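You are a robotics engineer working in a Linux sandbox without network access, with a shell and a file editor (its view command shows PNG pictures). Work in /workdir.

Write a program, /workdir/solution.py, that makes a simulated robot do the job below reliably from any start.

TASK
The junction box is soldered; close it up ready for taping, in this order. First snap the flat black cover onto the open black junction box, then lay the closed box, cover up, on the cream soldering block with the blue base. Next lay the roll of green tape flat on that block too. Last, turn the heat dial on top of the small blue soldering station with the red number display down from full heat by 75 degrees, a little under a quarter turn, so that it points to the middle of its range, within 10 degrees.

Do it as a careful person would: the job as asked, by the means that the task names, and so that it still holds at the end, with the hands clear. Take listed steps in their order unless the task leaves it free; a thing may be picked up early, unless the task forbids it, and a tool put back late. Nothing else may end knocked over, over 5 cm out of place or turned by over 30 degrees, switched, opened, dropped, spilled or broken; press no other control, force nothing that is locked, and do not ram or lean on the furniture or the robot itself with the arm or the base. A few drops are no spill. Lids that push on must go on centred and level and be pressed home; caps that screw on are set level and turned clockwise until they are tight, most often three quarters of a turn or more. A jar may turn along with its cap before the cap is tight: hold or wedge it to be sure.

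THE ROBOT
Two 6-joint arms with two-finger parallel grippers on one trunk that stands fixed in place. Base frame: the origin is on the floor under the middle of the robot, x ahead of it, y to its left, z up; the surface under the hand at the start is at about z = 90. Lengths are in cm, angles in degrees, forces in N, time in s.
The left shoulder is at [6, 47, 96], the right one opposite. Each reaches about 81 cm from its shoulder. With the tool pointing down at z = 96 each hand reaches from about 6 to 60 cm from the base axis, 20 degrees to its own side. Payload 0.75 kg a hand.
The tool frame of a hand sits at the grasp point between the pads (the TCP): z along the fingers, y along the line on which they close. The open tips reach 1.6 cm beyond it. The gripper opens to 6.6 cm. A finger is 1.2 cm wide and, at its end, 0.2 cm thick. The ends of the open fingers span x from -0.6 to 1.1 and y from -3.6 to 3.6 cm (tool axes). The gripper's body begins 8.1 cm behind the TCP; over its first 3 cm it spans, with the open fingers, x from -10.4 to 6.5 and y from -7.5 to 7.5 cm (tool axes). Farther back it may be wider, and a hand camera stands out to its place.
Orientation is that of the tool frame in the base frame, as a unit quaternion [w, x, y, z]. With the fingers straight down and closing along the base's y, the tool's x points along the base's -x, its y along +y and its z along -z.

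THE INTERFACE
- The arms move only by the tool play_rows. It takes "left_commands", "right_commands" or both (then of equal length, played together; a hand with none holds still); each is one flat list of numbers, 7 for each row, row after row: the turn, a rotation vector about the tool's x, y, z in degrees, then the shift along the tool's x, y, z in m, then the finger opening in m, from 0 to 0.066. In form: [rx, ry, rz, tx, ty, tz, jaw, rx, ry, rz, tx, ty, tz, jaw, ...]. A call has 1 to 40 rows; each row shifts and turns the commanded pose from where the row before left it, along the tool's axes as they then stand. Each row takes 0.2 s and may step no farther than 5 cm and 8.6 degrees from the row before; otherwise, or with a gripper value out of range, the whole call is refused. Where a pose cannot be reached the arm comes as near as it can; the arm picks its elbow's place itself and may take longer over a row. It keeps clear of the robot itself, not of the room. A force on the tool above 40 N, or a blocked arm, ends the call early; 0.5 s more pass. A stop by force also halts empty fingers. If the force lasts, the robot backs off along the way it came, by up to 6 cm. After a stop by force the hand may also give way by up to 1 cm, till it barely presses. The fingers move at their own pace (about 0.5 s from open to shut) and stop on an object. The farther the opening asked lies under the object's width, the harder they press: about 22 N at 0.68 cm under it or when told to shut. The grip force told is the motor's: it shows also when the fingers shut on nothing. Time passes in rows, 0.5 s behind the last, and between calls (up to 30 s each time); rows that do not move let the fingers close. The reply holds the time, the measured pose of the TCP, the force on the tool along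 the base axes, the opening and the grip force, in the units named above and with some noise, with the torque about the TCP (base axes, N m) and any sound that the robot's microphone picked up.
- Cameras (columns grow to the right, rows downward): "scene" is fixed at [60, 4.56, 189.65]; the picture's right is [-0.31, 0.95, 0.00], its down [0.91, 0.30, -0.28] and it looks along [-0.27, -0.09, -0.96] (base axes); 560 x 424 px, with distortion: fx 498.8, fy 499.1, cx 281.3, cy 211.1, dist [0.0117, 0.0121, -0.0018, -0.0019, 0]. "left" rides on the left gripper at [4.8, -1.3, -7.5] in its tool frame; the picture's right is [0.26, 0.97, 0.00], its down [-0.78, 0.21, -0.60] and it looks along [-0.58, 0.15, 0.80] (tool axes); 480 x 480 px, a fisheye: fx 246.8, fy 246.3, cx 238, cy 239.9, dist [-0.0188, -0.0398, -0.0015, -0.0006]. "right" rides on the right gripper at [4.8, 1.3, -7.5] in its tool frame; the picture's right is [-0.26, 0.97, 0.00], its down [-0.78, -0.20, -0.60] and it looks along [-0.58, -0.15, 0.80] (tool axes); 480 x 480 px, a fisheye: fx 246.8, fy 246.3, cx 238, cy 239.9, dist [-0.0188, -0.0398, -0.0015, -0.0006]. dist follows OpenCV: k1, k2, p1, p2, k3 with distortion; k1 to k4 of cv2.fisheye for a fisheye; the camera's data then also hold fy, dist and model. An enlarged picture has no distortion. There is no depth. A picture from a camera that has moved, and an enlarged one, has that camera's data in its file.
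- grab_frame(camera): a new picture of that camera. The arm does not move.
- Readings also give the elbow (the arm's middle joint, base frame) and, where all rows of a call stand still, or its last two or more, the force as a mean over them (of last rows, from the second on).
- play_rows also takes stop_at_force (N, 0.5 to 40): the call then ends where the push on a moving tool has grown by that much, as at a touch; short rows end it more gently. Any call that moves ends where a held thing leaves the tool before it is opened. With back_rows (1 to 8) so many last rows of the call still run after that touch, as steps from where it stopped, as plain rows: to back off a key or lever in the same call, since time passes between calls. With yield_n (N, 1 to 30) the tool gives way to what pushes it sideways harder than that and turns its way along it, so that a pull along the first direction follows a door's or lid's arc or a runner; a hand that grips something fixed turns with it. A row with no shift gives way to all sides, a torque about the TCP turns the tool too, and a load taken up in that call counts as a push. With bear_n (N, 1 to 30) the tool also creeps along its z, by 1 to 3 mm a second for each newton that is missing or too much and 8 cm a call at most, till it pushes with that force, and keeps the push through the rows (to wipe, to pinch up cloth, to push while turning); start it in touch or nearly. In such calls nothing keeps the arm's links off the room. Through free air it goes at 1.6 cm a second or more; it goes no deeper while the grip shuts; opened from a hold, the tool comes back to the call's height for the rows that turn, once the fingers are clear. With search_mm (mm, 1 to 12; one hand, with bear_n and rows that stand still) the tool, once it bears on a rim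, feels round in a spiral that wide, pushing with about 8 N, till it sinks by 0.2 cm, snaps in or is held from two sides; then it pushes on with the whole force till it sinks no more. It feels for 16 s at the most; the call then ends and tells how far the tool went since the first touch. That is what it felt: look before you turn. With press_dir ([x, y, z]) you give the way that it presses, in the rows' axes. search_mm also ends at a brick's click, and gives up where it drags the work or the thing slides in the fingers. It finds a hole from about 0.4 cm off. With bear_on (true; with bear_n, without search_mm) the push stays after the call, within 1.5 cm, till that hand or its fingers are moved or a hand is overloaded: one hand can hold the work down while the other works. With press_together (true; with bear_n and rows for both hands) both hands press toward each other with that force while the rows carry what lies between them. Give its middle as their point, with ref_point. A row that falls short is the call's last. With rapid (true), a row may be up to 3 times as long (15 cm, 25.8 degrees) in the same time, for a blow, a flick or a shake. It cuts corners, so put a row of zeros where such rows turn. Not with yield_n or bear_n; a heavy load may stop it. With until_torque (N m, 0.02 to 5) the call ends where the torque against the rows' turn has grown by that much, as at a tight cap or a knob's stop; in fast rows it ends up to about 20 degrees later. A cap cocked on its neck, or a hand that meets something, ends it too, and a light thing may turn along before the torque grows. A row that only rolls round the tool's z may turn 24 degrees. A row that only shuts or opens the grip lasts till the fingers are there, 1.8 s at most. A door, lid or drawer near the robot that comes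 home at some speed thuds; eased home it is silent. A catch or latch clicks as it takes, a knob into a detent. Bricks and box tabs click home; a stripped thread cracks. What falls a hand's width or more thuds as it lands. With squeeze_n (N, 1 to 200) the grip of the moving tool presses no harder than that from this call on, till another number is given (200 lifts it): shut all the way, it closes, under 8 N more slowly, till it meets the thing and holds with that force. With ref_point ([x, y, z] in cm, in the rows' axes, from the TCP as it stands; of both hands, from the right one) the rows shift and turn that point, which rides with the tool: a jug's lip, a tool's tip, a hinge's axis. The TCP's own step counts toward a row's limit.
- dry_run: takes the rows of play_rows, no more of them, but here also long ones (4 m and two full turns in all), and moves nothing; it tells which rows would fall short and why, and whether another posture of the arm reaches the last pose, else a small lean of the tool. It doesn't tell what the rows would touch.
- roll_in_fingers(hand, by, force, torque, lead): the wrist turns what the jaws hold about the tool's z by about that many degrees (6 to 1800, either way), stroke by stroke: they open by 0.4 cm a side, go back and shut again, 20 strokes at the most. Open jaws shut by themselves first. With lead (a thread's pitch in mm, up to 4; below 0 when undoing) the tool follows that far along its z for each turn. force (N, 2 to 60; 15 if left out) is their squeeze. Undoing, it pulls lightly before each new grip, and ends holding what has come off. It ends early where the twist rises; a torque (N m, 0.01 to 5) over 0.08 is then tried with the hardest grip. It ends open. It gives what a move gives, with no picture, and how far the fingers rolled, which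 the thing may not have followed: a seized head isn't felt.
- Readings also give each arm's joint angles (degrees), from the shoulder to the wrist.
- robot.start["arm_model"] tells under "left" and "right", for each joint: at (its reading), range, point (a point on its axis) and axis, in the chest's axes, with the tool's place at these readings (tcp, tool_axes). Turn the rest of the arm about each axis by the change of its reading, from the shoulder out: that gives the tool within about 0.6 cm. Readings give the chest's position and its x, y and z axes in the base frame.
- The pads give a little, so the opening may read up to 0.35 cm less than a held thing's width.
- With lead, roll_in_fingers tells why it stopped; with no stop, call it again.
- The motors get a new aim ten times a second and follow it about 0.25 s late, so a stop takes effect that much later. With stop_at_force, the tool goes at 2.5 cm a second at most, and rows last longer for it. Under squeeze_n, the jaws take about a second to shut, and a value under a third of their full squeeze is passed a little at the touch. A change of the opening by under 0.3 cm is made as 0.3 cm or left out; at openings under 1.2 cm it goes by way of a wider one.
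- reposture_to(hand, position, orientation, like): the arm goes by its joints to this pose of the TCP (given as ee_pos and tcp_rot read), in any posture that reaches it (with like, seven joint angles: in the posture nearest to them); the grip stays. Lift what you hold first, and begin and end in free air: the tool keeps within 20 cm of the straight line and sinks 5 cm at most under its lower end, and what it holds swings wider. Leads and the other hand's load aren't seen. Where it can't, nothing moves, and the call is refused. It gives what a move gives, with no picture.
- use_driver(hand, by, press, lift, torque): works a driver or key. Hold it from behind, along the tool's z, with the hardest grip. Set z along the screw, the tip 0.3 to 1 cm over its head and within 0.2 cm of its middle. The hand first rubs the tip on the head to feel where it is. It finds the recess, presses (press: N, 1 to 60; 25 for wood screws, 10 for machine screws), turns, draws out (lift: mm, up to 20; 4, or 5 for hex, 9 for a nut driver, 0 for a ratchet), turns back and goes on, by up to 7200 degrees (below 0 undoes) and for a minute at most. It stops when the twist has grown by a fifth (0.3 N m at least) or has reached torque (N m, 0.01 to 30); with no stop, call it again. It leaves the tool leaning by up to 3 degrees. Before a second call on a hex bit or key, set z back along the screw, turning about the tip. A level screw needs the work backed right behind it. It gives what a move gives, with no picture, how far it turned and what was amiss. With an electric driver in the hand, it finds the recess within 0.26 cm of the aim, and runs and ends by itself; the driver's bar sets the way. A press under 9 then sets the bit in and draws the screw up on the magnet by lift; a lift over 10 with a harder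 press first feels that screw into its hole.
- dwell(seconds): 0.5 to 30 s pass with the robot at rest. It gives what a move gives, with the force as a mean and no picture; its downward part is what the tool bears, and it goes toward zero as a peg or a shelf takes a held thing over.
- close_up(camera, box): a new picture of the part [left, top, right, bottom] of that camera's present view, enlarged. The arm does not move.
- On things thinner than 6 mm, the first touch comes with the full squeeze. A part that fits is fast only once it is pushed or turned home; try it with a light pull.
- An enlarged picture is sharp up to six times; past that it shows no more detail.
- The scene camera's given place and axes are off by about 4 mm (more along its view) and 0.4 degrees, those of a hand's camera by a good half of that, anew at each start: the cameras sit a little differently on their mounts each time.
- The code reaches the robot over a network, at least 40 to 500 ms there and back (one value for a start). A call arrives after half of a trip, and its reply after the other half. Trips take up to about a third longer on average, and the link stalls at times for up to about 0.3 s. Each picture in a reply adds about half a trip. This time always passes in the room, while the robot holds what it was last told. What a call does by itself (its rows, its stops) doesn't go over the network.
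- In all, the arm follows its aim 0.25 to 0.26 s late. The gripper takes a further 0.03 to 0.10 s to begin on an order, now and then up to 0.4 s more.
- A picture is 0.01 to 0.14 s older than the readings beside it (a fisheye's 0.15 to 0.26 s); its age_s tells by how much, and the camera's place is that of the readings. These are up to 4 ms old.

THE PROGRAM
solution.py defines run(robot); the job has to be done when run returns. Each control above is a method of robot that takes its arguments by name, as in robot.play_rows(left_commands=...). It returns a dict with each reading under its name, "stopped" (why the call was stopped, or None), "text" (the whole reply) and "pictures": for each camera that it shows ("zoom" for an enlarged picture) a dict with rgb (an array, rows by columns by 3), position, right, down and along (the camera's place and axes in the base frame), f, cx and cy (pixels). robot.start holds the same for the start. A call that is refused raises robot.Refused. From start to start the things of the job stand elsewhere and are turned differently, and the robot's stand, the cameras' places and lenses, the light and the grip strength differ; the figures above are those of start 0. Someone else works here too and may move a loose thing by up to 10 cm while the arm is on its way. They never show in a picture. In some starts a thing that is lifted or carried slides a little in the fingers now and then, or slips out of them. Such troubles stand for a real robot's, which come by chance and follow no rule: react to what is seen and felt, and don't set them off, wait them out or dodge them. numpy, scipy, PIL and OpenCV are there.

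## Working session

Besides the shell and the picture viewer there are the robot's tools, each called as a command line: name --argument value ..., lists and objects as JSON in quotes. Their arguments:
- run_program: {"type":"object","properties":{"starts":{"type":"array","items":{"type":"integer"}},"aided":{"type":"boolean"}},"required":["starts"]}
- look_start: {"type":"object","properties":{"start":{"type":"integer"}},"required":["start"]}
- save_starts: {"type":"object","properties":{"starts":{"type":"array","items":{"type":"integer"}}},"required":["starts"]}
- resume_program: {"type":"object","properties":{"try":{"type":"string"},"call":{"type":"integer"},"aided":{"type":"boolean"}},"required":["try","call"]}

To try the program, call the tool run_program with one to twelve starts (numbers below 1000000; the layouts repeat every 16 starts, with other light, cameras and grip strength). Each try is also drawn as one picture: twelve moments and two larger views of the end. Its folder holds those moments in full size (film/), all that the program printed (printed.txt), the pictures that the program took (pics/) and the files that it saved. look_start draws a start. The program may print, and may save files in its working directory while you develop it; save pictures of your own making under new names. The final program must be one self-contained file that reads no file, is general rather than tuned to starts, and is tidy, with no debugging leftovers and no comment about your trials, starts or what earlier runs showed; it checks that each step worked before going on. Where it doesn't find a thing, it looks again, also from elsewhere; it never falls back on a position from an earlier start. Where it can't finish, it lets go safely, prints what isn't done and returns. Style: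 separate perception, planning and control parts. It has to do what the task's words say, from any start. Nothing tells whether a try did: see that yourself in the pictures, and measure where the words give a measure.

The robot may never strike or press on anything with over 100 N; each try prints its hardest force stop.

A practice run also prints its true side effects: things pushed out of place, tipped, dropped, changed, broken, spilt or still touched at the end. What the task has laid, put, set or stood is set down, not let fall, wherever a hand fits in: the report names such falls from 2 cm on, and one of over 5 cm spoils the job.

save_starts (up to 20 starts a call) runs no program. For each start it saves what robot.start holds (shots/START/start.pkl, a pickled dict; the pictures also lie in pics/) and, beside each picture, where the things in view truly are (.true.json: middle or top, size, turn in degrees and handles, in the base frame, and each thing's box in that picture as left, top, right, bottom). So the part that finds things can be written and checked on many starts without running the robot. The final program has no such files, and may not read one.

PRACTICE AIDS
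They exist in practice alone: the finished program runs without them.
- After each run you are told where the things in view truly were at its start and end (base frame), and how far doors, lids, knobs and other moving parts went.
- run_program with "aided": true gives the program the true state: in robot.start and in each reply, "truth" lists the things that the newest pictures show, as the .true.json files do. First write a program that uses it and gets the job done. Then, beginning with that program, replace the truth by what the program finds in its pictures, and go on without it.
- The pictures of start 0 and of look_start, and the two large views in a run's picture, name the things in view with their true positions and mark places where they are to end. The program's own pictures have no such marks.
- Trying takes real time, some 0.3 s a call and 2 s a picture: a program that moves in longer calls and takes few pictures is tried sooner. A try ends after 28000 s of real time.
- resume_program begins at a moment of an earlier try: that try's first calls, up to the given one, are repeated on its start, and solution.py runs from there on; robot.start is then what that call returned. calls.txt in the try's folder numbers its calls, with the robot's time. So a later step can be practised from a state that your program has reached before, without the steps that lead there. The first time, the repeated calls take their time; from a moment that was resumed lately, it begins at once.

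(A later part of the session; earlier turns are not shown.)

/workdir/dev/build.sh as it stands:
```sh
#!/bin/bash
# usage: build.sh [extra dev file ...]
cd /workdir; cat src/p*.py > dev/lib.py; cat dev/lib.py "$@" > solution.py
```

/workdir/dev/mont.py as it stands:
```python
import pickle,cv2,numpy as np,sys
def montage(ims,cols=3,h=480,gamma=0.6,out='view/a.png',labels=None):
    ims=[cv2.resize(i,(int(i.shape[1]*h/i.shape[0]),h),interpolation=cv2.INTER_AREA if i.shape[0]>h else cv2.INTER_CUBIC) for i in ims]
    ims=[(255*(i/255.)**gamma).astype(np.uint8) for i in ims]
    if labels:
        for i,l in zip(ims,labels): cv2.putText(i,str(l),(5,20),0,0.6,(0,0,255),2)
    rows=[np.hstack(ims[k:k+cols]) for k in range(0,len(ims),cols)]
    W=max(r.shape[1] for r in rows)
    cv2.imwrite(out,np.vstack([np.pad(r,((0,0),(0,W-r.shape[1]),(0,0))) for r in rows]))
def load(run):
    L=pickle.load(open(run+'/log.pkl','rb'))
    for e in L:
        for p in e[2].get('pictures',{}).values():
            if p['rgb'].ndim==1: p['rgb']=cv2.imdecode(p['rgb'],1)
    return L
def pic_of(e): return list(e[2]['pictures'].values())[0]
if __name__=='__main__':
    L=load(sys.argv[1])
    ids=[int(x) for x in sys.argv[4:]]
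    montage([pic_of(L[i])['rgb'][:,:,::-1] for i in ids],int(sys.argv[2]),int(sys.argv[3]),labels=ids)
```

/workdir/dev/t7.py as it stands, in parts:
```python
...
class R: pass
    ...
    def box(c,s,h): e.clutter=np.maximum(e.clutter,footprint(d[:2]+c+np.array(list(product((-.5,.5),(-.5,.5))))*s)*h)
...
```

```bash
cd /workdir && cat src/p7* src/p8*
```

```text
# ======================================================================================
# Planning. Costs add up; 1 is a slight drawback, UNFIT rules a choice out.
# ======================================================================================

UNFIT = 1000.0
REGRASP_COST = 6.0
CRUISE_HEIGHT = 18.0
HOVER = 1.8

# pose: of the tool in the thing's frame. width: what the shut fingers then read.
Grasp = namedtuple("Grasp", "pose opening width cost")
Places = namedtuple("Places", "poses costs")
Transfer = namedtuple("Transfer", "cost side grasp place")


@cache
def grasps_of(name):
    leans = (-8, 0, 10, 18, 26, 33, 40, 47)
    if name == "tape":
        wall = TAPE_RADIUS - TAPE_BORE
        return [Grasp(upright((0, 0, 0), heading) @ hand_pose(0, lean, (0.025 * lean - 0.5, -side * (TAPE_BORE + wall / 2 + 0.1), 0.5)),
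                      wall + 1.2, wall, (lean / 25) ** 2)
                for heading, side, lean in product(range(0, 360, 30), (1, -1), leans[1:-1])]
    width, height = {"cover": (3.85, 0.08), "box": (3.6, 0.45), "closed box": (3.75, 0.6)}[name]
    return [Grasp(hand_pose(heading, lean, (along, 0, height)), width + room, width,
                  ((lean - 12) / 30) ** 2 + along ** 2 + 3 * (1.4 - room))
            for heading, lean, along, room in product((0, 180), leans, (0, 1, -1, 2, -2), (1.4, 0.8))]


def hand_points(opening):
    """Points round the fingers and the body of a hand, and the cost of each cm that they reach into a thing."""
    sections = [(1.57, -0.12, 0.84, 0.18), (0.8, -0.4, 1.0, 0.55), (0.0, -0.7, 1.15, 0.9),
                (-1.4, -1.2, 1.4, 1.55), (-4.0, -2.2, 2.8, 3.0)]
    fingers = [[(x, side * (opening / 2 + y + margin), z) for z, low, high, y in sections
                for x in (low - margin, high) for side in (1, -1)] for margin in (0.1, 0.7)]
    body = [(x, side * y, z) for side in (1, -1) for x, y, z in
            [(6.8, 2.5, -7.0), (3.2, 5.0, -7.3), (3.2, 8.3, -7.3), (-3.0, 8.3, -7.3), (3.2, 9.5, -8.0),
             (-6.0, 3.0, -7.3), (-11.0, 3.0, -7.3), (4.0, 4.5, -14.0), (4.0, 4.5, -21.0)]]
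    parts = (*fingers, body)
    return np.vstack(parts), np.repeat((8.0, 0.7, 3.0), [len(part) for part in parts])


def intrusion(ground, points):
    """How deep, up to 1 cm, the points lie in what stands on the bench."""
    return np.clip(ground[cells(points)] - np.maximum(points[..., 2] - BENCH, 0), 0, 1)


def posture_costs(chain, poses):
    elbow, wrist, roll = chain.bends(poses)
    return ((np.maximum(50 - elbow, 0) / 11) ** 2 + (np.maximum(38 - wrist, 0) / 10) ** 2 + (roll / 80) ** 2
            + UNFIT * ((elbow < 22) | (wrist < 17) | (wrist > 118) | (np.abs(roll) > 125)))


def grasp_costs(belief, ground, name, poses, grasps=None):
    """The cost of having hold of the thing, by hand, pose of the thing and grasp."""
    grasps = grasps or grasps_of(name)
    costs = np.zeros((len(SIDES), len(poses), len(grasps)))
    for index, grasp in enumerate(grasps):
        tools = poses @ grasp.pose
        raised = frame(UP * 2.5) @ tools
        points, weights = hand_points(grasp.opening)
        costs[:, :, index] = [posture_costs(belief.chains[side], raised) for side in SIDES]
        costs[:, :, index] += intrusion(ground, apply(tools, points)) @ weights + grasp.cost / 2
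    return costs


def crowding(ground, name, poses):
    """The cost of laying the thing at each of the poses, from what stands under it or close by."""
    under, near = (intrusion(ground, apply(poses, sole_of(name, margin) + UP * 0.3)).max(-1) for margin in (0.5, 1.4))
    return UNFIT * (under > 0) + 3 * near


def places_from(poses, costs):
    return Places(poses[costs < max(UNFIT, costs.min() + 1)], costs[costs < max(UNFIT, costs.min() + 1)])


def seats_on(box_poses):
    """Both ways round of the cover on each box."""
    seats = np.array([COVER_SEAT, COVER_SEAT @ upright((0, 0, 0), 180)])
    poses = (box_poses.reshape(-1, 1, 4, 4) @ seats).reshape(-1, 4, 4)
    return Places(poses, np.zeros(len(poses)))


def bench_places(ground, name, near):
    """Free places on the bench round a pose."""
    poses = np.array([upright((near[0, 3] + x, near[1, 3] + y, BENCH), heading_of(near[:3, 0]) + heading)
                      for x, y, heading in product(range(-12, 13, 3), range(-21, 22, 3), range(0, 360, 30))])
    return places_from(poses, crowding(ground, name, poses) + 0.08 * apart(poses, near))


def block_places(belief, ground, name):
    """Places well inside the block's top: the tape's toward the nearer end, the box's clear of that."""
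    block = belief.pose("block")
    ends = apply(block, [(5.2, 0, 0), (-5.2, 0, 0)])
    sign = 1 - 2 * np.argmin(np.min([np.linalg.norm(ends - c.shoulder, axis=1) for c in belief.chains.values()], 0))
    local = np.array([upright((x, y, BLOCK_TOP[2]), heading) for x, y, heading in
                      product(np.arange(-6, 6.1, 1), np.arange(-2, 2.1, 1), range(0, 360, 15))])
    sole = apply(local, sole_of(name, 0.0))[..., :2]
    margin = (BLOCK_TOP[:2] - np.abs(sole)).min((1, 2))
    costs = UNFIT * (margin < 0.5) + 2 * np.maximum(1.6 - margin, 0) + crowding(ground, name, block @ local)
    if name != "tape":
        room = np.linalg.norm(sole - (5.2 * sign, 0), axis=-1).min(1) - TAPE_RADIUS
        costs += 4 * np.clip(1.8 - room, 0, 5)
    return places_from(block @ local, costs + 0.1 * apart(local, np.eye(4)))


def best_transfer(belief, ground, name, places, ground_there=None):
    """The cheapest way to take the thing from where it lies to one of the places with a single grasp."""
    costs = (grasp_costs(belief, ground, name, belief.pose(name)[None]) + places.costs[:, None]
             + grasp_costs(belief, ground if ground_there is None else ground_there, name, places.poses))
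    side, place, grasp = np.unravel_index(np.argmin(costs), costs.shape)
    return Transfer(costs.min(), SIDES[side], grasps_of(name)[grasp], places.poses[place])


def onward_costs(belief, ground, name, poses, places):
    """For each pose, the cost of taking the thing from there to the best of the places."""
    ending = (grasp_costs(belief, ground, name, places.poses) + places.costs[:, None]).min(1, keepdims=True)
    return (grasp_costs(belief, ground, name, poses) + ending).min((0, 2))


def plan_transfer(belief, ground, name, places):
    """The next transfer of the thing: to one of the places, or first to a better spot on the bench."""
    direct = best_transfer(belief, ground, name, places)
    if direct.cost < 2 * REGRASP_COST:
        return direct
    stops = bench_places(ground, name, belief.pose(name))
    costs = stops.costs + REGRASP_COST + onward_costs(belief, ground, name, stops.poses, places)
    return min(direct, best_transfer(belief, ground, name, Places(stops.poses, costs)), key=lambda t: t.cost)


def plan_closing(belief, eyes):
    """The next thing to move and how: the cover onto the box, or first the box to a better spot."""
    box, bare = belief.pose("box"), eyes.ground("box", "cover")
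    on_block = block_places(belief, bare, "closed box")
    direct = best_transfer(belief, eyes.ground("cover"), "cover", seats_on(box), bare)
    stops = bench_places(eyes.ground("box"), "box", box)
    poses = np.concatenate([box[None], stops.poses])
    covering = (grasp_costs(belief, eyes.ground("cover", "box"), "cover", belief.pose("cover")[None])
                + grasp_costs(belief, bare, "cover", seats_on(stops.poses).poses)).min((0, 2)).reshape(-1, 2).min(1)
    onward = onward_costs(belief, bare, "closed box", poses, on_block)
    cramped = np.maximum(9 - apart(stops.poses, belief.pose("cover")), 0) * 3
    costs = stops.costs + REGRASP_COST + covering + onward[1:] + cramped
    aside = best_transfer(belief, eyes.ground("box"), "box", Places(stops.poses, costs))
    later = min(onward[0], onward.min() + 2 * REGRASP_COST)
    return ("cover", direct) if direct.cost + later <= aside.cost else ("box", aside)


def plan_carry(chain, ground, name, held, start, end):
    """Tool poses on a low, clear way from start to end for a thing held at that pose in the tool's frame."""
    points, weights = hand_points(4.0)
    sole = apply(held, sole_of(name, 0.8) - UP * 1.2)
    points, weights = np.vstack([points, sole]), np.r_[weights, np.full(len(sole), 4.0)]
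    across = unit(np.cross(UP, end[:3, 3] - start[:3, 3]))
    lowest = max(start[2, 3], end[2, 3])

    def way(rise, detour):
        first, last = (shifted(pose, UP * (lowest + rise - pose[2, 3])) for pose in (start, end))
        return [first, *(shifted(pose, across * detour) for pose in chain.line(first, last, (0.3, 0.7))), last]

    def cost(choice):
        stops = way(*choice)
        poses = np.array([p for a, b in zip(stops, stops[1:]) for p in chain.line(a, b, np.linspace(0, 1, 9))])
        return ((intrusion(ground, apply(poses, points)) @ weights).max() + posture_costs(chain, poses).max()
                + 1.5 * choice[0] + 0.1 * abs(choice[1]))

    return way(*min(product((0, 0.8, 1.6, 2.6, 4), (0, 2, -2, 4, -4, 7, -7, 10, -10)), key=cost)) + [end]


def overhead(chain, pose):
    """A pose high over the given one, from which the hand travels clear of everything on the bench."""
    return chain.within_reach(shifted(pose, UP * max(BENCH + CRUISE_HEIGHT - pose[2, 3], 0)))


def parking_pose(chain):
    """A pose beside the bench, out of the scene camera's way."""
    return hand_pose(0, 0, (chain.shoulder[0] + 15, 0.85 * chain.shoulder[1], BENCH + 26))


def lookouts(chain):
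    """Poses from which a hand camera looks over the bench."""
    headings = -np.sign(chain.shoulder[1]) * np.array([55, 30, 10])
    return [hand_pose(h, 25, chain.shoulder * (1, 1, 0) + 54 * toward(h) + UP * (BENCH + 19)) for h in headings]


def plan_dial(belief):
    """The hand for the dial, and its axes for pushing the dial's bar with shut fingertips."""
    station = belief.pose("station")

    def cost(choice):
        side, heading, lean = choice
        tools = np.array([station @ hand_pose(heading, lean, (1.5, -1, DIAL_HEIGHT + rise)) for rise in (-1, 1.5)])
        return posture_costs(belief.chains[side], tools).max() + ((heading - 45) / 15) ** 2 + (lean / 40) ** 2

    side, heading, lean = min(product(SIDES, range(20, 56, 5), range(30, 66, 2)), key=cost)
    return side, hand_pose(heading, lean, (0, 0, 0))


def dial_touch(station, hand, angle, radius):
    """The tool's pose when its fingertips touch the right face of the dial's bar, at that angle of the dial
    and that far along the bar. hand is the tool's pose in the station's axes, its tips at the origin."""
    tips = apply(hand, list(product((-0.12, 0.84), (-0.18, 0.18), (1.57,))))
    leading = tips[np.argmax(tips @ toward(angle + 90))] * (1, 1, 0)
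    touch = radius * toward(angle) - DIAL_BAR_WIDTH / 2 * toward(angle + 90)
    return station @ shifted(hand, touch - leading + UP * (PANEL_HEIGHT + 0.95))


# ======================================================================================
# Control
# ======================================================================================


class Setback(Exception):
    """A step did not go as planned."""


class Arm:
    """Drives one soft arm to true poses, aiming each joint ahead by the lag that its friction causes."""

    DROOP = np.array([0.0, 0.6, -0.1, 0.2, 0.2, 0.0])
    FRICTION = np.array([0.15, 1.25, 0.5, 0.1, 0.25, 0.1])
    STIFFNESS = np.radians([260, 260, 400, 50, 50, 50])

    def __init__(self, robot, belief, side):
        self.robot, self.belief, self.side, self.chain = robot, belief, side, belief.chains[side]
        self.lags = np.array([self.DROOP + self.FRICTION, self.DROOP - self.FRICTION])
        self.sounds = ""
        self._read(robot.start)
        self.aim, self.rest, self.jaw = self.joints, self.joints, FULL_GAP

    @property
    def pose(self):
        return self.belief.pose(self.side)

    def _read(self, reply):
        w, x, y, z = reply[self.side + "_tcp_rot"]
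        read = frame(reply[self.side + "_ee_pos"], Rotation.from_quat([x, y, z, w]).as_matrix())
        self.joints = self.chain.solve(read, np.array(reply[self.side + "_joint angles"])[Chain.MOVING])
        self.gap, self.reply = reply[self.side + "_finger_gap"], reply
        self.sounds += str(reply.get("heard", ""))
        self.belief.set_posture(self.side, self.joints, self.gap)

    def _play(self, aims, **options):
        poses = [self.chain.forward(aim) for aim in [self.aim, *aims]]
        steps = [difference(a, b) for a, b in zip(poses, poses[1:])]
        for first in range(0, len(steps), 40):
            rows = [[*step[3:], *step[:3] / 100, self.jaw / 100] for step in steps[first:first + 40]]
            self._read(self.robot.play_rows(**{self.side + "_commands": np.ravel(rows).tolist()}, **options))
            self.aim = aims[first + len(rows) - 1]
            trouble = self.reply["stopped"] or next((key for key in self.reply if "out of reach" in key), None)
            if trouble:
                self.aim = self.joints
                raise Setback(f"the {self.side} arm stopped: {trouble}")

    def _follow(self, path, learn):
        """Lead the joint readings along the path."""
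        aims, aim, at, rising, moved = [], self.aim, self.joints, np.zeros(6, int), np.zeros(6, bool)
        for joints in path:
            moving = np.abs(joints - at) > 0.03
            rising, at, moved = np.where(moving, joints > at, rising), np.where(moving, joints, at), moved | moving
            goal = np.where(moving, joints - self.lags[rising, range(6)], aim)
            step = difference(self.chain.forward(aim), self.chain.forward(goal))
            count = int(max(np.linalg.norm(step[:3]) / 4.5, np.linalg.norm(step[3:]) / 8)) + 1
            aims += list(np.linspace(aim, goal, count + 1)[1:])
            aim = goal
        self._play(aims + [aim])
        self.rest = self.joints
        if learn:
            self.lags[rising, range(6)] += 0.7 * moved * (self.joints - aim - self.lags[rising, range(6)])

    def move(self, *poses, speed=15.0, touching=False):
        """Go through the poses on straight lines, at about that speed in cm/s, and slow down at the end."""
        path, start = [self.joints], self.pose
        for index, pose in enumerate(poses, 1):
            step = difference(start, pose)
            count = int(max(np.linalg.norm(step[:3]) / (0.2 * speed), np.linalg.norm(step[3:]) / 6)) + 1
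            easing = [count - 0.45, count - 0.15] if index == len(poses) and count > 1 else []
            for between in self.chain.line(start, pose, np.r_[1:count, easing, count] / count):
                path.append(self.belief.joints_for(self.side, between, path[-1]))
            start = pose
        self._follow(path[1:], learn=speed <= 6 and not touching)

    def settle(self, pose, across=0.08, height=0.15, tries=6):
        """Go to the pose and correct until the tool is that near to it."""
        for _ in range(tries):
            error = self.pose[:3, 3] - pose[:3, 3]
            if (np.linalg.norm(error[:2]) < across and abs(error[2]) < height
                    and np.linalg.norm(difference(pose, self.pose)[3:]) < 1.5):
                return
            self.move(pose, speed=4)

    def grip(self, jaw):
        self.jaw = jaw
        self._play([self.aim] * 2)

    def press(self, force):
        """From a touch, bear straight down with that force. The joints' give is allowed for, so that the
        tool does not push sideways."""
        torques = self.chain.torques(self.joints, -UP * force)
        goal = self.rest - self.lags.mean(0) + torques / self.STIFFNESS
        self._play(list(np.linspace(self.aim, goal, 5)[1:]) + [goal])
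```

```bash
cd /workdir && cat src/p9* dev/rec.py dev/t7.py dev/util.py
```

```text
class Hand:
    """One arm's skills, each guided and checked by the hand's camera."""

    def __init__(self, arm, eyes):
        self.arm, self.eyes, self.belief = arm, eyes, eyes.belief
        self.grasp = None

    @property
    def load(self):
        return self.belief.held_by(self.arm.side)

    def look(self, *names):
        """Take a picture, and return those of the things that are not about where they are thought to be."""
        view = self.eyes.view(self.arm.side)
        for shift, swing in ((0.04, 0.6), (0.25, 4), (0.7, 12)):
            doubts = {name: loose(shift, swing) if name == self.load else lying(min(shift, 0.25), min(swing, 4))
                      for name in names}
            matches = self.belief.observe(view, doubts)
            amiss = [name for name in names if not confirms(matches[name])]
            if not amiss:
                break
        return amiss + [name for name in self.belief.standing() if name not in names and refutes(matches[name])]

    def expect(self, *names):
        amiss = [name for name in self.look(*names) if name in names]
        if amiss:
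            raise Setback(f"the {amiss[0]} is not where it should be")

    def travel(self, pose):
        chain = self.arm.chain
        self.arm.move(overhead(chain, self.arm.pose), overhead(chain, pose), chain.within_reach(pose), speed=20)

    def rise(self, height):
        self.arm.move(self.arm.chain.within_reach(shifted(self.arm.pose, UP * height)), speed=6)

    def park(self):
        pose = parking_pose(self.arm.chain)
        if np.linalg.norm(self.arm.pose[:3, 3] - pose[:3, 3]) > 5:
            self.rise(3)
            self.travel(pose)

    def holding_at(self, place, height=0.0):
        """The tool's pose with which the load is that high over the place."""
        return shifted(place @ inverse(self.belief.pose(self.load)) @ self.arm.pose, UP * height)

    def pick(self, name, grasp):
        def above(height):
            return shifted(self.belief.pose(name) @ grasp.pose, UP * height)

        clear = corners_of(SHAPES[name])[:, 2].max() - apply(grasp.pose, FINGERTIP)[2]
        self.arm.jaw, self.grasp = grasp.opening, grasp
        self.travel(above(8))
        self.expect(name)
        self.arm.move(self.arm.chain.within_reach(above(3)), speed=6)
        self.expect(name)
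        self.arm.settle(above(clear + 0.6), across=0.12, height=0.4)
        self.arm.move(above(0.1), speed=3)
        self.expect(name)
        self.arm.settle(above(0), across=0.15, height=min(0.2 * clear, 0.25))
        if np.linalg.norm(self.arm.pose[:3, 3] - above(0)[:3, 3]) > 0.6:
            raise Setback(f"the fingers did not get round the {name}")
        self.arm.grip(0.0)
        if abs(self.arm.gap - grasp.width) > 0.45:
            raise Setback(f"the fingers shut to {self.arm.gap} cm, which does not fit the {name}")
        self.belief.put(name, self.belief.pose(name), loose(0.15, 3), self.arm.side)
        self.arm.move(shifted(self.arm.pose, UP * HOVER), speed=4)
        self.expect(name)

    def carry(self, place):
        """Bring the load to just over the place."""
        held = inverse(self.arm.pose) @ self.belief.pose(self.load)
        self.arm.move(*plan_carry(self.arm.chain, self.eyes.ground(), self.load, held, self.arm.pose,
                                  self.holding_at(place, HOVER)), speed=9)

    def best_place(self, places, ground):
        """The best of the places for the load as it is held now, and its cost."""
        grasp = self.grasp._replace(pose=inverse(self.belief.pose(self.load)) @ self.arm.pose)
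        costs = grasp_costs(self.belief, ground, self.load, places.poses, [grasp])[SIDES.index(self.arm.side), :, 0]
        best = np.argmin(costs + places.costs)
        return places.poses[best], costs[best] + places.costs[best]

    def lower(self, place, across=0.2):
        """Lower the load onto the place, until what is under it stops the hand."""
        self.arm.settle(self.holding_at(place, 0.7), across, height=0.3)
        for depth in (0.2, 0.5, 0.8):
            goal = self.holding_at(place, -depth)
            self.arm.move(goal, speed=2, touching=True)
            if self.arm.pose[2, 3] - goal[2, 3] > 0.12 and self.belief.pose(self.load)[2, 3] < place[2, 3] + 0.25:
                return

    def let_go(self):
        name = self.load
        if name:
            self.belief.put(name, self.belief.pose(name), loose(0.2, 3))
        self.arm.grip(min(max(self.grasp.opening, self.arm.gap + 0.6), FULL_GAP))
        self.grasp = None


# ======================================================================================
# The job
# ======================================================================================


class Job:
    ROUNDS = 9
    DIAL_TOLERANCE = 4.0

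    def __init__(self, robot):
        self.belief = Belief(robot.start)
        self.eyes = Eyes(robot, self.belief)
        self.hands = {side: Hand(Arm(robot, self.belief, side), self.eyes) for side in SIDES}
        self.troubles = (Setback, robot.Refused)
        self.closed = False
        self.steps = [("snap the cover onto the box", lambda: self.closed, self.close_box),
                      ("lay the closed box on the block", lambda: self.on_block("closed box"),
                       lambda: self.lay_on_block("closed box")),
                      ("lay the tape on the block", lambda: self.on_block("tape"), lambda: self.lay_on_block("tape")),
                      ("turn the dial to the middle", self.dial_is_set, self.turn_dial)]

    def run(self):
        """Do the first step that the pictures do not show done, until none is left. Return what is left."""
        for side, hand in self.hands.items():
            hand.park()
            self.eyes.find_fingers(side)
        left = self.steps
        for _ in range(self.ROUNDS):
            try:
                self.stand_back()
                self.survey()
                left = self.steps[next((i for i, (_, done, _) in enumerate(self.steps) if not done()), len(self.steps)):]
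                if not left:
                    break
                left[0][2]()
            except self.troubles as trouble:
                print(f"Setback: {trouble}")
        self.stand_back()
        return [title for title, _, _ in left]

    def stand_back(self):
        for hand in self.hands.values():
            if hand.load and hand.arm.gap < hand.grasp.width - 0.6:
                self.belief.forget(hand.load)
            if hand.load:
                self.lay_aside(hand)
            elif hand.grasp:
                hand.let_go()
            hand.park()

    def survey(self):
        names = ["block", "station", "tape"] + (["closed box"] if self.closed else ["box", "cover"])
        missing = self.eyes.survey(names)
        self.eyes.map_clutter()
        if missing:
            raise Setback(f"the {missing[0]} is not to be seen")

    def on_block(self, name):
        pose = inverse(self.belief.pose("block")) @ self.belief.pose(name)
        return ((np.abs(apply(pose, sole_of(name, 0.0))[:, :2]) < BLOCK_TOP[:2] + 0.2).all()
                and abs(pose[2, 3] - BLOCK_TOP[2]) < 0.6 and tilt_of(pose) < 8)

    def dial_is_set(self):
        angle = self.eyes.dial_angle()
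        return angle is not None and abs(angle) <= self.DIAL_TOLERANCE + 1

    def lay(self, hand, place):
        hand.carry(place)
        hand.expect(hand.load)
        hand.lower(place)
        hand.let_go()

    def lay_aside(self, hand):
        ground = self.eyes.ground()
        place = hand.best_place(bench_places(ground, hand.load, self.belief.pose(hand.load)), ground)[0]
        hand.carry(place)
        hand.lower(place)
        hand.let_go()

    def close_box(self):
        name, plan = plan_closing(self.belief, self.eyes)
        hand = self.hands[plan.side]
        hand.pick(name, plan.grasp)
        if name == "box":
            self.lay(hand, plan.place)
            return
        seat = inverse(self.belief.pose("box")) @ plan.place
        hand.carry(plan.place)
        for _ in range(4):
            hand.expect("cover", "box")
            hand.arm.settle(hand.holding_at(self.belief.pose("box") @ seat, 0.9), across=0.15, height=0.3)
            hand.expect("cover", "box")
            hand.lower(self.belief.pose("box") @ seat, across=0.07)
            hand.arm.sounds = ""
            for force in (12, 18, 24, 30):
                hand.arm.press(force)
                if "snap" in hand.arm.sounds:
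                    hand.arm.press(0)
                    self.closed = True
                    self.belief.put("closed box", self.belief.pose("box"), lying(0.4, 3))
                    hand.let_go()
                    self.belief.forget("box"), self.belief.forget("cover")
                    return
            hand.arm.press(0)
            hand.rise(1.2)
        raise Setback("the cover did not snap on")

    def lay_on_block(self, name):
        ground = self.eyes.ground(name)
        plan = plan_transfer(self.belief, ground, name, block_places(self.belief, ground, name))
        hand = self.hands[plan.side]
        hand.pick(name, plan.grasp)
        self.lay(hand, plan.place)

    def turn_dial(self):
        side, posture = plan_dial(self.belief)
        hand, angle = self.hands[side], self.eyes.dial_angle()
        radius = 2.1 if angle < 0 else -1.5
        start = angle - np.degrees(0.7 / radius)

        def touch(angle, height=0.0):
            return shifted(dial_touch(self.belief.pose("station"), posture, angle, radius), UP * height)

        hand.arm.jaw = FULL_GAP
        hand.travel(shifted(touch(start, 6), -8 * unit(touch(start)[:3, 2] * (1, 1, 0))))
        hand.expect("station")
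        hand.arm.jaw = 0.0
        hand.arm.move(touch(start, 3), speed=6)
        hand.expect("station")
        hand.arm.settle(touch(start, 1.6), across=0.2, height=0.4)
        hand.arm.settle(touch(start), across=0.2, height=0.25)
        for between in np.linspace(start, 0, int(abs(start) / 20) + 2)[1:]:
            hand.arm.move(touch(between), speed=2)
        hand.rise(2.5)


def run(robot):
    for title in Job(robot).run():
        print(f"Not done: {title}.")

import pickle, traceback, time
np.set_printoptions(precision=2, suppress=True, linewidth=200)
DBG = open('debug.txt', 'w')
class Rec:
    def __init__(s, robot):
        s._r = robot; s.start = robot.start; s.Refused = robot.Refused; s.log = [('start', {}, robot.start)]
    def __getattr__(s, name):
        f = getattr(s._r, name)
        def g(**kw):
            r = f(**kw); s.log.append((name, kw, r))
            if r.get('heard') or r.get('stopped'): dbg('!!', r.get('heard'), r.get('stopped'))
            return r
        return g
    def save(s):
        for e in s.log:
            for p in e[2].get('pictures', {}).values():
                if p['rgb'].ndim == 3: p['rgb'] = cv2.imencode('.jpg', p['rgb'], [1, 96, cv2.IMWRITE_JPEG_SAMPLING_FACTOR, cv2.IMWRITE_JPEG_SAMPLING_FACTOR_444])[1].ravel()
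        pickle.dump(s.log, open('log.pkl', 'wb')); pickle.dump(SNAPS, open('beliefs.pkl', 'wb'))
SNAPS = []
def dbg(*a): print(len(REC.log) - 1, *a, file=DBG, flush=True)
def fm(m): return ' '.join(f"{k.replace(' fingers','F')}:{v.hits}/{v.misses}/{v.blanks}" for k,v in m.items() if sum(v))
def pp(p): return f"({p[0,3]:.2f},{p[1,3]:.2f},{p[2,3]:.2f} h{heading_of(p[:3,0]):.0f} t{tilt_of(p):.0f})"
def hook(cls, name, after=None, before=None):
    f = cls[name] if isinstance(cls, dict) else getattr(cls, name)
    def g(*a, **k):
        c = before(*a, **k) if before else None
        r = f(*a, **k)
        if after: after(r, c, *a, **k)
        return r
    if isinstance(cls, dict): cls[name] = g
    else: setattr(cls, name, g)
def _b(b, v, d):
    SNAPS.append((len(REC.log) - 1, b.mean.copy(), b.cov.copy(), dict(b.slots), {k: (t.parent, t.anchor) for k, t in b.things.items()}, d, v.white))
    return b.pose(v.camera) if v.camera in SIDES else None
hook(Belief, 'observe', before=_b, after=lambda r, c, b, v, d: dbg('  see', v.camera, list(d), fm(r), 'chi %.0f' % getattr(b, 'last_fit', [0] * 4)[3], difference(c, b.pose(v.camera)) if c is not None else '', ('held', b.mean[b.slots[b.held_by(v.camera)]]) if b.held_by(v.camera) else ''))
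hook(Eyes, '_verify', lambda r, c, e, n, *a: dbg(' verify', n, r, '%.2f' % e.last_likeness, pp(e.belief.pose(n))))
hook(Eyes, 'dial_angle', lambda r, c, e: dbg('DIAL', r))
hook(Arm, 'move', lambda r, c, a, *p, **k: dbg('    mv', a.side[0], p[-1][:3, 3], 'err', a.pose[:3, 3] - p[-1][:3, 3], 'bend', np.round(a.chain.bends(a.pose)), 'F', a.reply[a.side + '_force'], a.gap))
hook(Arm, 'press', lambda r, c, a, f: dbg('    press', f, a.pose[:3, 3], a.reply[a.side + '_force']))
hook(Arm, 'grip', lambda r, c, a, f: dbg('    grip', f, a.gap))
def _pl(t): return f"cost {t.cost:.1f} {t.side} lean {180 - tilt_of(t.grasp.pose):.0f} tip {apply(t.grasp.pose, FINGERTIP)} open {t.grasp.opening:.1f} to {pp(t.place)}"
hook(globals(), 'plan_closing', lambda r, c, *a: dbg('PLAN', r[0], _pl(r[1])))
hook(globals(), 'plan_transfer', lambda r, c, *a: dbg('PLAN', a[2], _pl(r)))
hook(globals(), 'plan_dial', lambda r, c, *a: dbg('PLAN dial', r[0], heading_of(r[1][:3, 2]), 180 - tilt_of(r[1])))
hook(globals(), 'plan_carry', lambda r, c, *a: dbg('  way', *[p[:3, 3] for p in r]))
hook(Setback, '__init__', lambda r, c, s, t: dbg('SETBACK', t))
_run = run
def run(robot):
    global REC
    REC = Rec(robot); t = time.process_time()
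    try: globals().get('go', _run)(REC)
    except Exception: print(traceback.format_exc()[-700:]); dbg(traceback.format_exc())
    finally: REC.save(); dbg('cpu', time.process_time() - t)
from util import *
import lib
class R: pass
def pp(p): return f"({p[0,3]:.1f},{p[1,3]:.1f},{p[2,3]:.1f} h{heading_of(p[:3,0]):.0f})"
def pl(t): return f"{t.cost:.1f} {t.side[0]} lean {180 - tilt_of(t.grasp.pose):.0f} x {apply(t.grasp.pose, FINGERTIP)[0]:.0f} o {t.grasp.opening:.1f} {pp(t.place)}"
for i in range(16):
    st,tp=shot(i); r=R(); r.start=st; b=Belief(st); e=Eyes(r,b); t=time.time()
    for n in tp: b.put(n,tp[n],lying(0.1,1))
    d=tp['station'][:3,3]
    def box(c,s,h): e.clutter=np.maximum(e.clutter,footprint(d[:2]+c+np.array(list(product((-.5,.5),(-.5,.5))))*s)*h)
    box((-17.3,6.5),(22,7),7.5); box((-13.5,13.5),(5.5,5.5),7.5)
    T={x['name']:x for c in ('scene','left','right') for k in range(i,80,16) for x in json.load(open(f'shots/{k}/pics/000_{c}.true.json'))['things'] if 'centre' in x}
    box(T['flux dish']['centre'][:2]-d[:2],(7,7),4.3); box(T['cell tester']['centre'][:2]-d[:2],T['cell tester']['size'][1::-1],17)
    out=[]
    for _ in range(3):
        n,p=plan_closing(b,e); out.append(n+' '+pl(p))
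        if n=='cover': break
        b.put('box',p.place,lying(.1,1))
    b.put('closed box',b.pose('box'),lying(.1,1)); b.forget('box'); b.forget('cover')
    for n in ('closed box','tape'):
        for _ in range(3):
            g=e.ground(n); p=plan_transfer(b,g,n,block_places(b,g,n)); out.append(n[:4]+' '+pl(p)); b.put(n,p.place,lying(.1,1))
            if p.place[2,3]>91: break
    s,h=plan_dial(b); print(i,' | '.join(out),'| dial',round(heading_of(h[:3,2])),round(180-tilt_of(h)),np.round(b.chains[s].bends(dial_touch(tp['station'],h,0,2.1))),round(time.time()-t))
import sys,pickle,json,time; sys.path.insert(0,'/workdir/dev')
from lib import *
from mont import *
np.set_printoptions(precision=2,suppress=True,linewidth=200)
NAMES=dict(box='middle junction box', cover='middle junction box lid', tape='insulating tape', block='soldering block')
def true_poses(truth):
    T = {t['name']: t for t in truth if 'centre' in t}; out = {}
    for k, n in NAMES.items():
        if n in T:
            t = T[n]; out[k] = upright(np.array([*t['centre'][:2], t['foot_top_z'][0]]) - (0.75*toward(t['yaw']) if k == 'box' else 0), t['yaw'])
    if 'soldering heat dial' in T: out['station']=upright([*T['soldering heat dial']['centre'][:2],90],0)
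    return out
def shot(i):
    st=pickle.load(open(f'/workdir/shots/{i}/start.pkl','rb'))
    return st,true_poses(sum([json.load(open(f'/workdir/shots/{i}/pics/000_{c}.true.json'))['things'] for c in ('scene','left','right')],[]))
def overlay(b,view,pic,scale=2):
    im=cv2.resize(pic['rgb'][:,:,::-1].copy(),None,fx=scale,fy=scale,interpolation=cv2.INTER_CUBIC)
    if getattr(b,'last_fit',None):
        outs,hit,blank,_=b.last_fit; P=np.vstack([o.pixels for o in outs])
        for p,h,k in zip(P,hit,blank):
            cv2.circle(im,tuple(np.round((p+0.5)*scale*16-8).astype(int)),20,(0,255,0) if h else (255,0,0) if k else (0,0,255),-1,cv2.LINE_AA,4)
    return im
def fm(m): return ' '.join(f"{k.replace(' fingers','F')}:{v.hits}/{v.misses}" for k,v in m.items() if v.hits+v.misses)
```

```bash
cd /workdir && python3 - <<'E'
import re
s=open('dev/t7.py').read()
s=s.replace("box(T['cell tester']['centre'][:2]-d[:2],T['cell tester']['size'][1::-1],17)","box(T['cell tester']['centre'][:2]-d[:2] if 'cell tester' in T else (-4.5,62.5),(27,31),17)")
open('dev/t7.py','w').write(s)
E
dev/build.sh dev/rec.py; cd /workdir; PYTHONPATH=dev timeout 560 python3 dev/t7.py
```

```text
Traceback (most recent call last):
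  File "/workdir/dev/t7.py", line 1, in <module>
    from util import *
  File "/workdir/dev/util.py", line 2, in <module>
    from lib import *
  File "/workdir/dev/lib.py", line 11, in <module>
    import cv2
ModuleNotFoundError: No module named 'cv2'
```

View /workdir/start0/pics/000_scene.png

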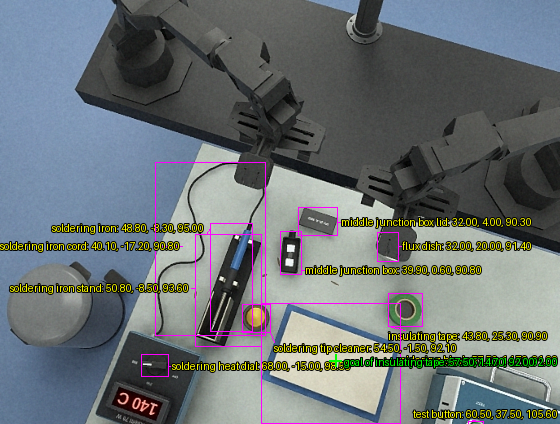

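```bash
cd /workdir; timeout 560 python3 dev/t7.py
```

```text
0 cover 0.8 r lean 26 x 0 o 5.2 (40.6,0.8,91.4 h-167) | clos 2.4 l lean 33 x 0 o 5.2 (57.4,10.7,92.0 h134) | tape 1.1 l lean 18 x 1 o 2.5 (56.6,19.7,92.0 h179) | dial 45 60 [46. 32. 26.] 4
1 cover 1.4 r lean 26 x -1 o 5.2 (40.8,2.0,91.4 h-131) | clos 4.3 l lean 40 x 0 o 5.2 (53.9,10.0,92.0 h-47) | tape 0.7 l lean 10 x -1 o 2.5 (53.2,19.0,92.0 h-167) | dial 45 60 [46. 32. 26.] 3
2 cover 4.9 r lean 26 x -2 o 5.2 (38.9,-1.4,91.4 h-167) | clos 3.2 l lean 40 x 0 o 5.2 (56.5,7.5,92.0 h-56) | tape 1.6 l lean 26 x 1 o 2.5 (57.3,16.5,92.0 h-56) | dial 40 54 [48. 35. 24.] 4
3 cover 0.3 l lean 10 x 0 o 5.2 (42.0,18.2,91.4 h-15) | clos 1.1 l lean 26 x 0 o 5.2 (58.9,17.7,92.0 h142) | tape 1.2 l lean 18 x -0 o 2.5 (59.9,24.7,92.0 h7) | dial 45 62 [39. 30. 21.] 4
4 cover 0.4 l lean 26 x 0 o 5.2 (38.0,-2.2,91.4 h-59) | clos 3.7 l lean 33 x 0 o 5.2 (60.4,9.8,92.0 h-36) | tape 1.6 l lean 26 x 2 o 2.5 (52.5,8.5,92.0 h84) | dial 40 52 [51. 39. 29.] 4
5 cover 1.1 l lean 18 x 0 o 5.2 (43.3,3.6,91.4 h-67) | clos 1.4 l lean 33 x 0 o 5.2 (58.9,11.0,92.0 h-32) | tape 1.5 l lean 18 x -1 o 2.5 (58.2,19.0,92.0 h103) | dial 35 64 [31. 27. 14.] 3
6 cover 3.1 l lean 33 x -1 o 5.2 (36.1,0.1,91.4 h-87) | clos 0.8 l lean 26 x 0 o 5.2 (53.9,10.0,92.0 h133) | tape 0.7 l lean 10 x 1 o 2.5 (53.1,18.0,92.0 h133) | dial 45 60 [45. 32. 26.] 4
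7 cover 0.7 r lean 33 x 0 o 5.2 (38.5,6.8,91.4 h-105) | clos 1.6 l lean 26 x 0 o 5.2 (60.5,21.1,92.0 h141) | tape 1.6 l lean 18 x 3 o 2.5 (60.6,28.2,92.0 h-159) | dial 45 62 [39. 30. 21.] 4
8 cover 0.3 l lean 18 x 0 o 5.2 (43.1,4.9,91.4 h-38) | clos 1.0 l lean 33 x 0 o 5.2 (57.6,12.7,92.0 h131) | tape 1.0 l lean 18 x -1 o 2.5 (57.3,21.8,92.0 h116) | dial 45 60 [46. 32. 26.] 4
9 cover 0.5 l lean 10 x 0 o 5.2 (38.8,3.6,91.4 h-92) | clos 1.0 l lean 26 x 0 o 5.2 (53.9,10.0,92.0 h-47) | tape 0.7 l lean 10 x -2 o 2.5 (53.2,19.0,92.0 h-77) | dial 45 60 [46. 32. 26.] 4
10 cover 0.5 r lean 18 x 0 o 5.2 (35.2,-8.2,91.4 h-160) | clos 8.6 r lean 47 x -1 o 5.2 (57.8,3.0,92.0 h28) | tape 1.9 l lean 26 x -2 o 2.5 (58.2,14.0,92.0 h73) | dial 40 64 [37. 32. 26.] 6
11 cover 0.9 r lean 26 x 0 o 5.2 (44.0,0.8,91.4 h-109) | clos 2.8 l lean 40 x 0 o 5.2 (58.9,6.0,92.0 h148) | tape 1.9 l lean 26 x 2 o 2.5 (58.2,14.0,92.0 h-107) | dial 40 64 [37. 32. 26.] 4
12 cover 0.3 l lean 10 x 0 o 5.2 (37.7,6.2,91.4 h-74) | clos 1.0 l lean 33 x 0 o 5.2 (58.2,13.2,92.0 h137) | tape 1.0 l lean 18 x -2 o 2.5 (58.0,21.2,92.0 h17) | dial 45 60 [46. 32. 26.] 4
13 cover 1.0 l lean 26 x 0 o 5.2 (40.1,1.9,91.4 h-105) | clos 1.2 l lean 26 x 0 o 5.2 (58.0,15.3,92.0 h151) | tape 0.6 l lean 10 x -2 o 2.5 (54.8,22.7,92.0 h76) | dial 45 60 [46. 32. 26.] 3
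14 cover 1.1 l lean 10 x 0 o 5.2 (39.4,5.4,91.4 h-11) | clos 1.0 l lean 26 x 0 o 5.2 (53.9,10.0,92.0 h133) | tape 0.7 l lean 10 x 2 o 2.5 (53.2,19.0,92.0 h103) | dial 45 60 [46. 32. 26.] 3
15 cover 0.9 l lean 18 x 0 o 5.2 (41.3,4.1,91.4 h-106) | clos 1.5 l lean 26 x 0 o 5.2 (57.8,16.3,92.0 h-15) | tape 1.5 l lean 18 x 2 o 2.5 (59.6,23.1,92.0 h-105) | dial 45 60 [46. 32. 26.] 5
```

run_program --starts '[9]'

```text
start 9: the program ran to its end; ended at 190 s after 158 calls; force stops 1, the hardest at 40 N; side effects: none; picture: runs/015_start9/film.png
truly, at the start (base frame, cm): middle junction box middle [38.8, 2.9, 90.8], turned -92.0 degrees; soldering block top [54.0, 14.0, 92.0], turned -92.0 degrees; insulating tape middle [41.4, 12.8, 90.9], turned -95.0 degrees; soldering heat dial middle [68.0, -15.0, 98.5], turned to 75.0 degrees (shut -75.0, open 75.0); flux dish middle [32.0, 20.0, 91.4], turned -90.0 degrees; middle junction box lid middle [32.0, 4.0, 90.3], turned -90.0 degrees; soldering iron cord middle [40.1, -17.2, 90.8]; soldering iron middle [48.7, -8.3, 95.0], turned -90.0 degrees; soldering iron stand middle [50.7, -8.5, 93.6], turned -90.0 degrees; soldering block middle [54.0, 14.0, 91.0], turned -92.0 degrees; soldering tip cleaner middle [54.5, -1.5, 92.1], turned -90.0 degrees; grey bench drawer middle [40.2, 15.0, 73.9], slid to 0.0 (shut 0.0, open 36.0); test button middle [60.5, 37.5, 105.6], slid to -0.0 (shut 0.0, open 0.5)
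truly, at the end (base frame, cm): middle junction box middle [32.9, -1.5, 90.8], turned -61.0 degrees; soldering block top [54.0, 14.0, 92.0], turned -92.0 degrees; insulating tape middle [41.4, 12.8, 90.9], turned -95.0 degrees; soldering heat dial middle [68.0, -15.0, 98.5], turned to 75.0 degrees (shut -75.0, open 75.0); flux dish middle [32.0, 20.0, 91.4], turned -90.0 degrees; soldering iron cord middle [40.1, -17.2, 90.8]; cell tester power switch middle [60.5, 43.5, 105.7], turned to 8.0 degrees (shut 8.0, open -8.0); test button middle [60.5, 37.5, 105.6], slid to -0.0 (shut 0.0, open 0.5)
truly, parts that move: soldering heat dial turns from -75 (shut) to 75 (open) degrees: 75 at the start, 75 to 75 on the way, 75 at the end; grey bench drawer slides from 0 (shut) to 360 (open) mm: 0 at the start, 0 to 0 on the way, 0 at the end; test button slides from 0 (shut) to 5 (open) mm: -0 at the start, -0 to -0 on the way, -0 at the end; cell tester power switch turns from 8 (shut) to -8 (open) degrees: 8 at the start, 8 to 8 on the way, 8 at the end
Setback: the cover did not snap on
Setback: the left arm stopped: stopped in row 1 (left hand): the force on the tool passed its limit at 40 N (the readings are from after the stop); the commanded pose is now the measured one
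Setback: the box is not to be seen
Setback: the box is not to be seen
Setback: the box is not to be seen
Setback: the box is not to be seen
Setback: the box is not to be seen
Setback: the box is not to be seen
Setback: the box is not to be seen
Not done: snap the cover onto the box.
Not done: lay the closed box on the block.
Not done: lay the tape on the block.
Not done: turn the dial to the middle.
```

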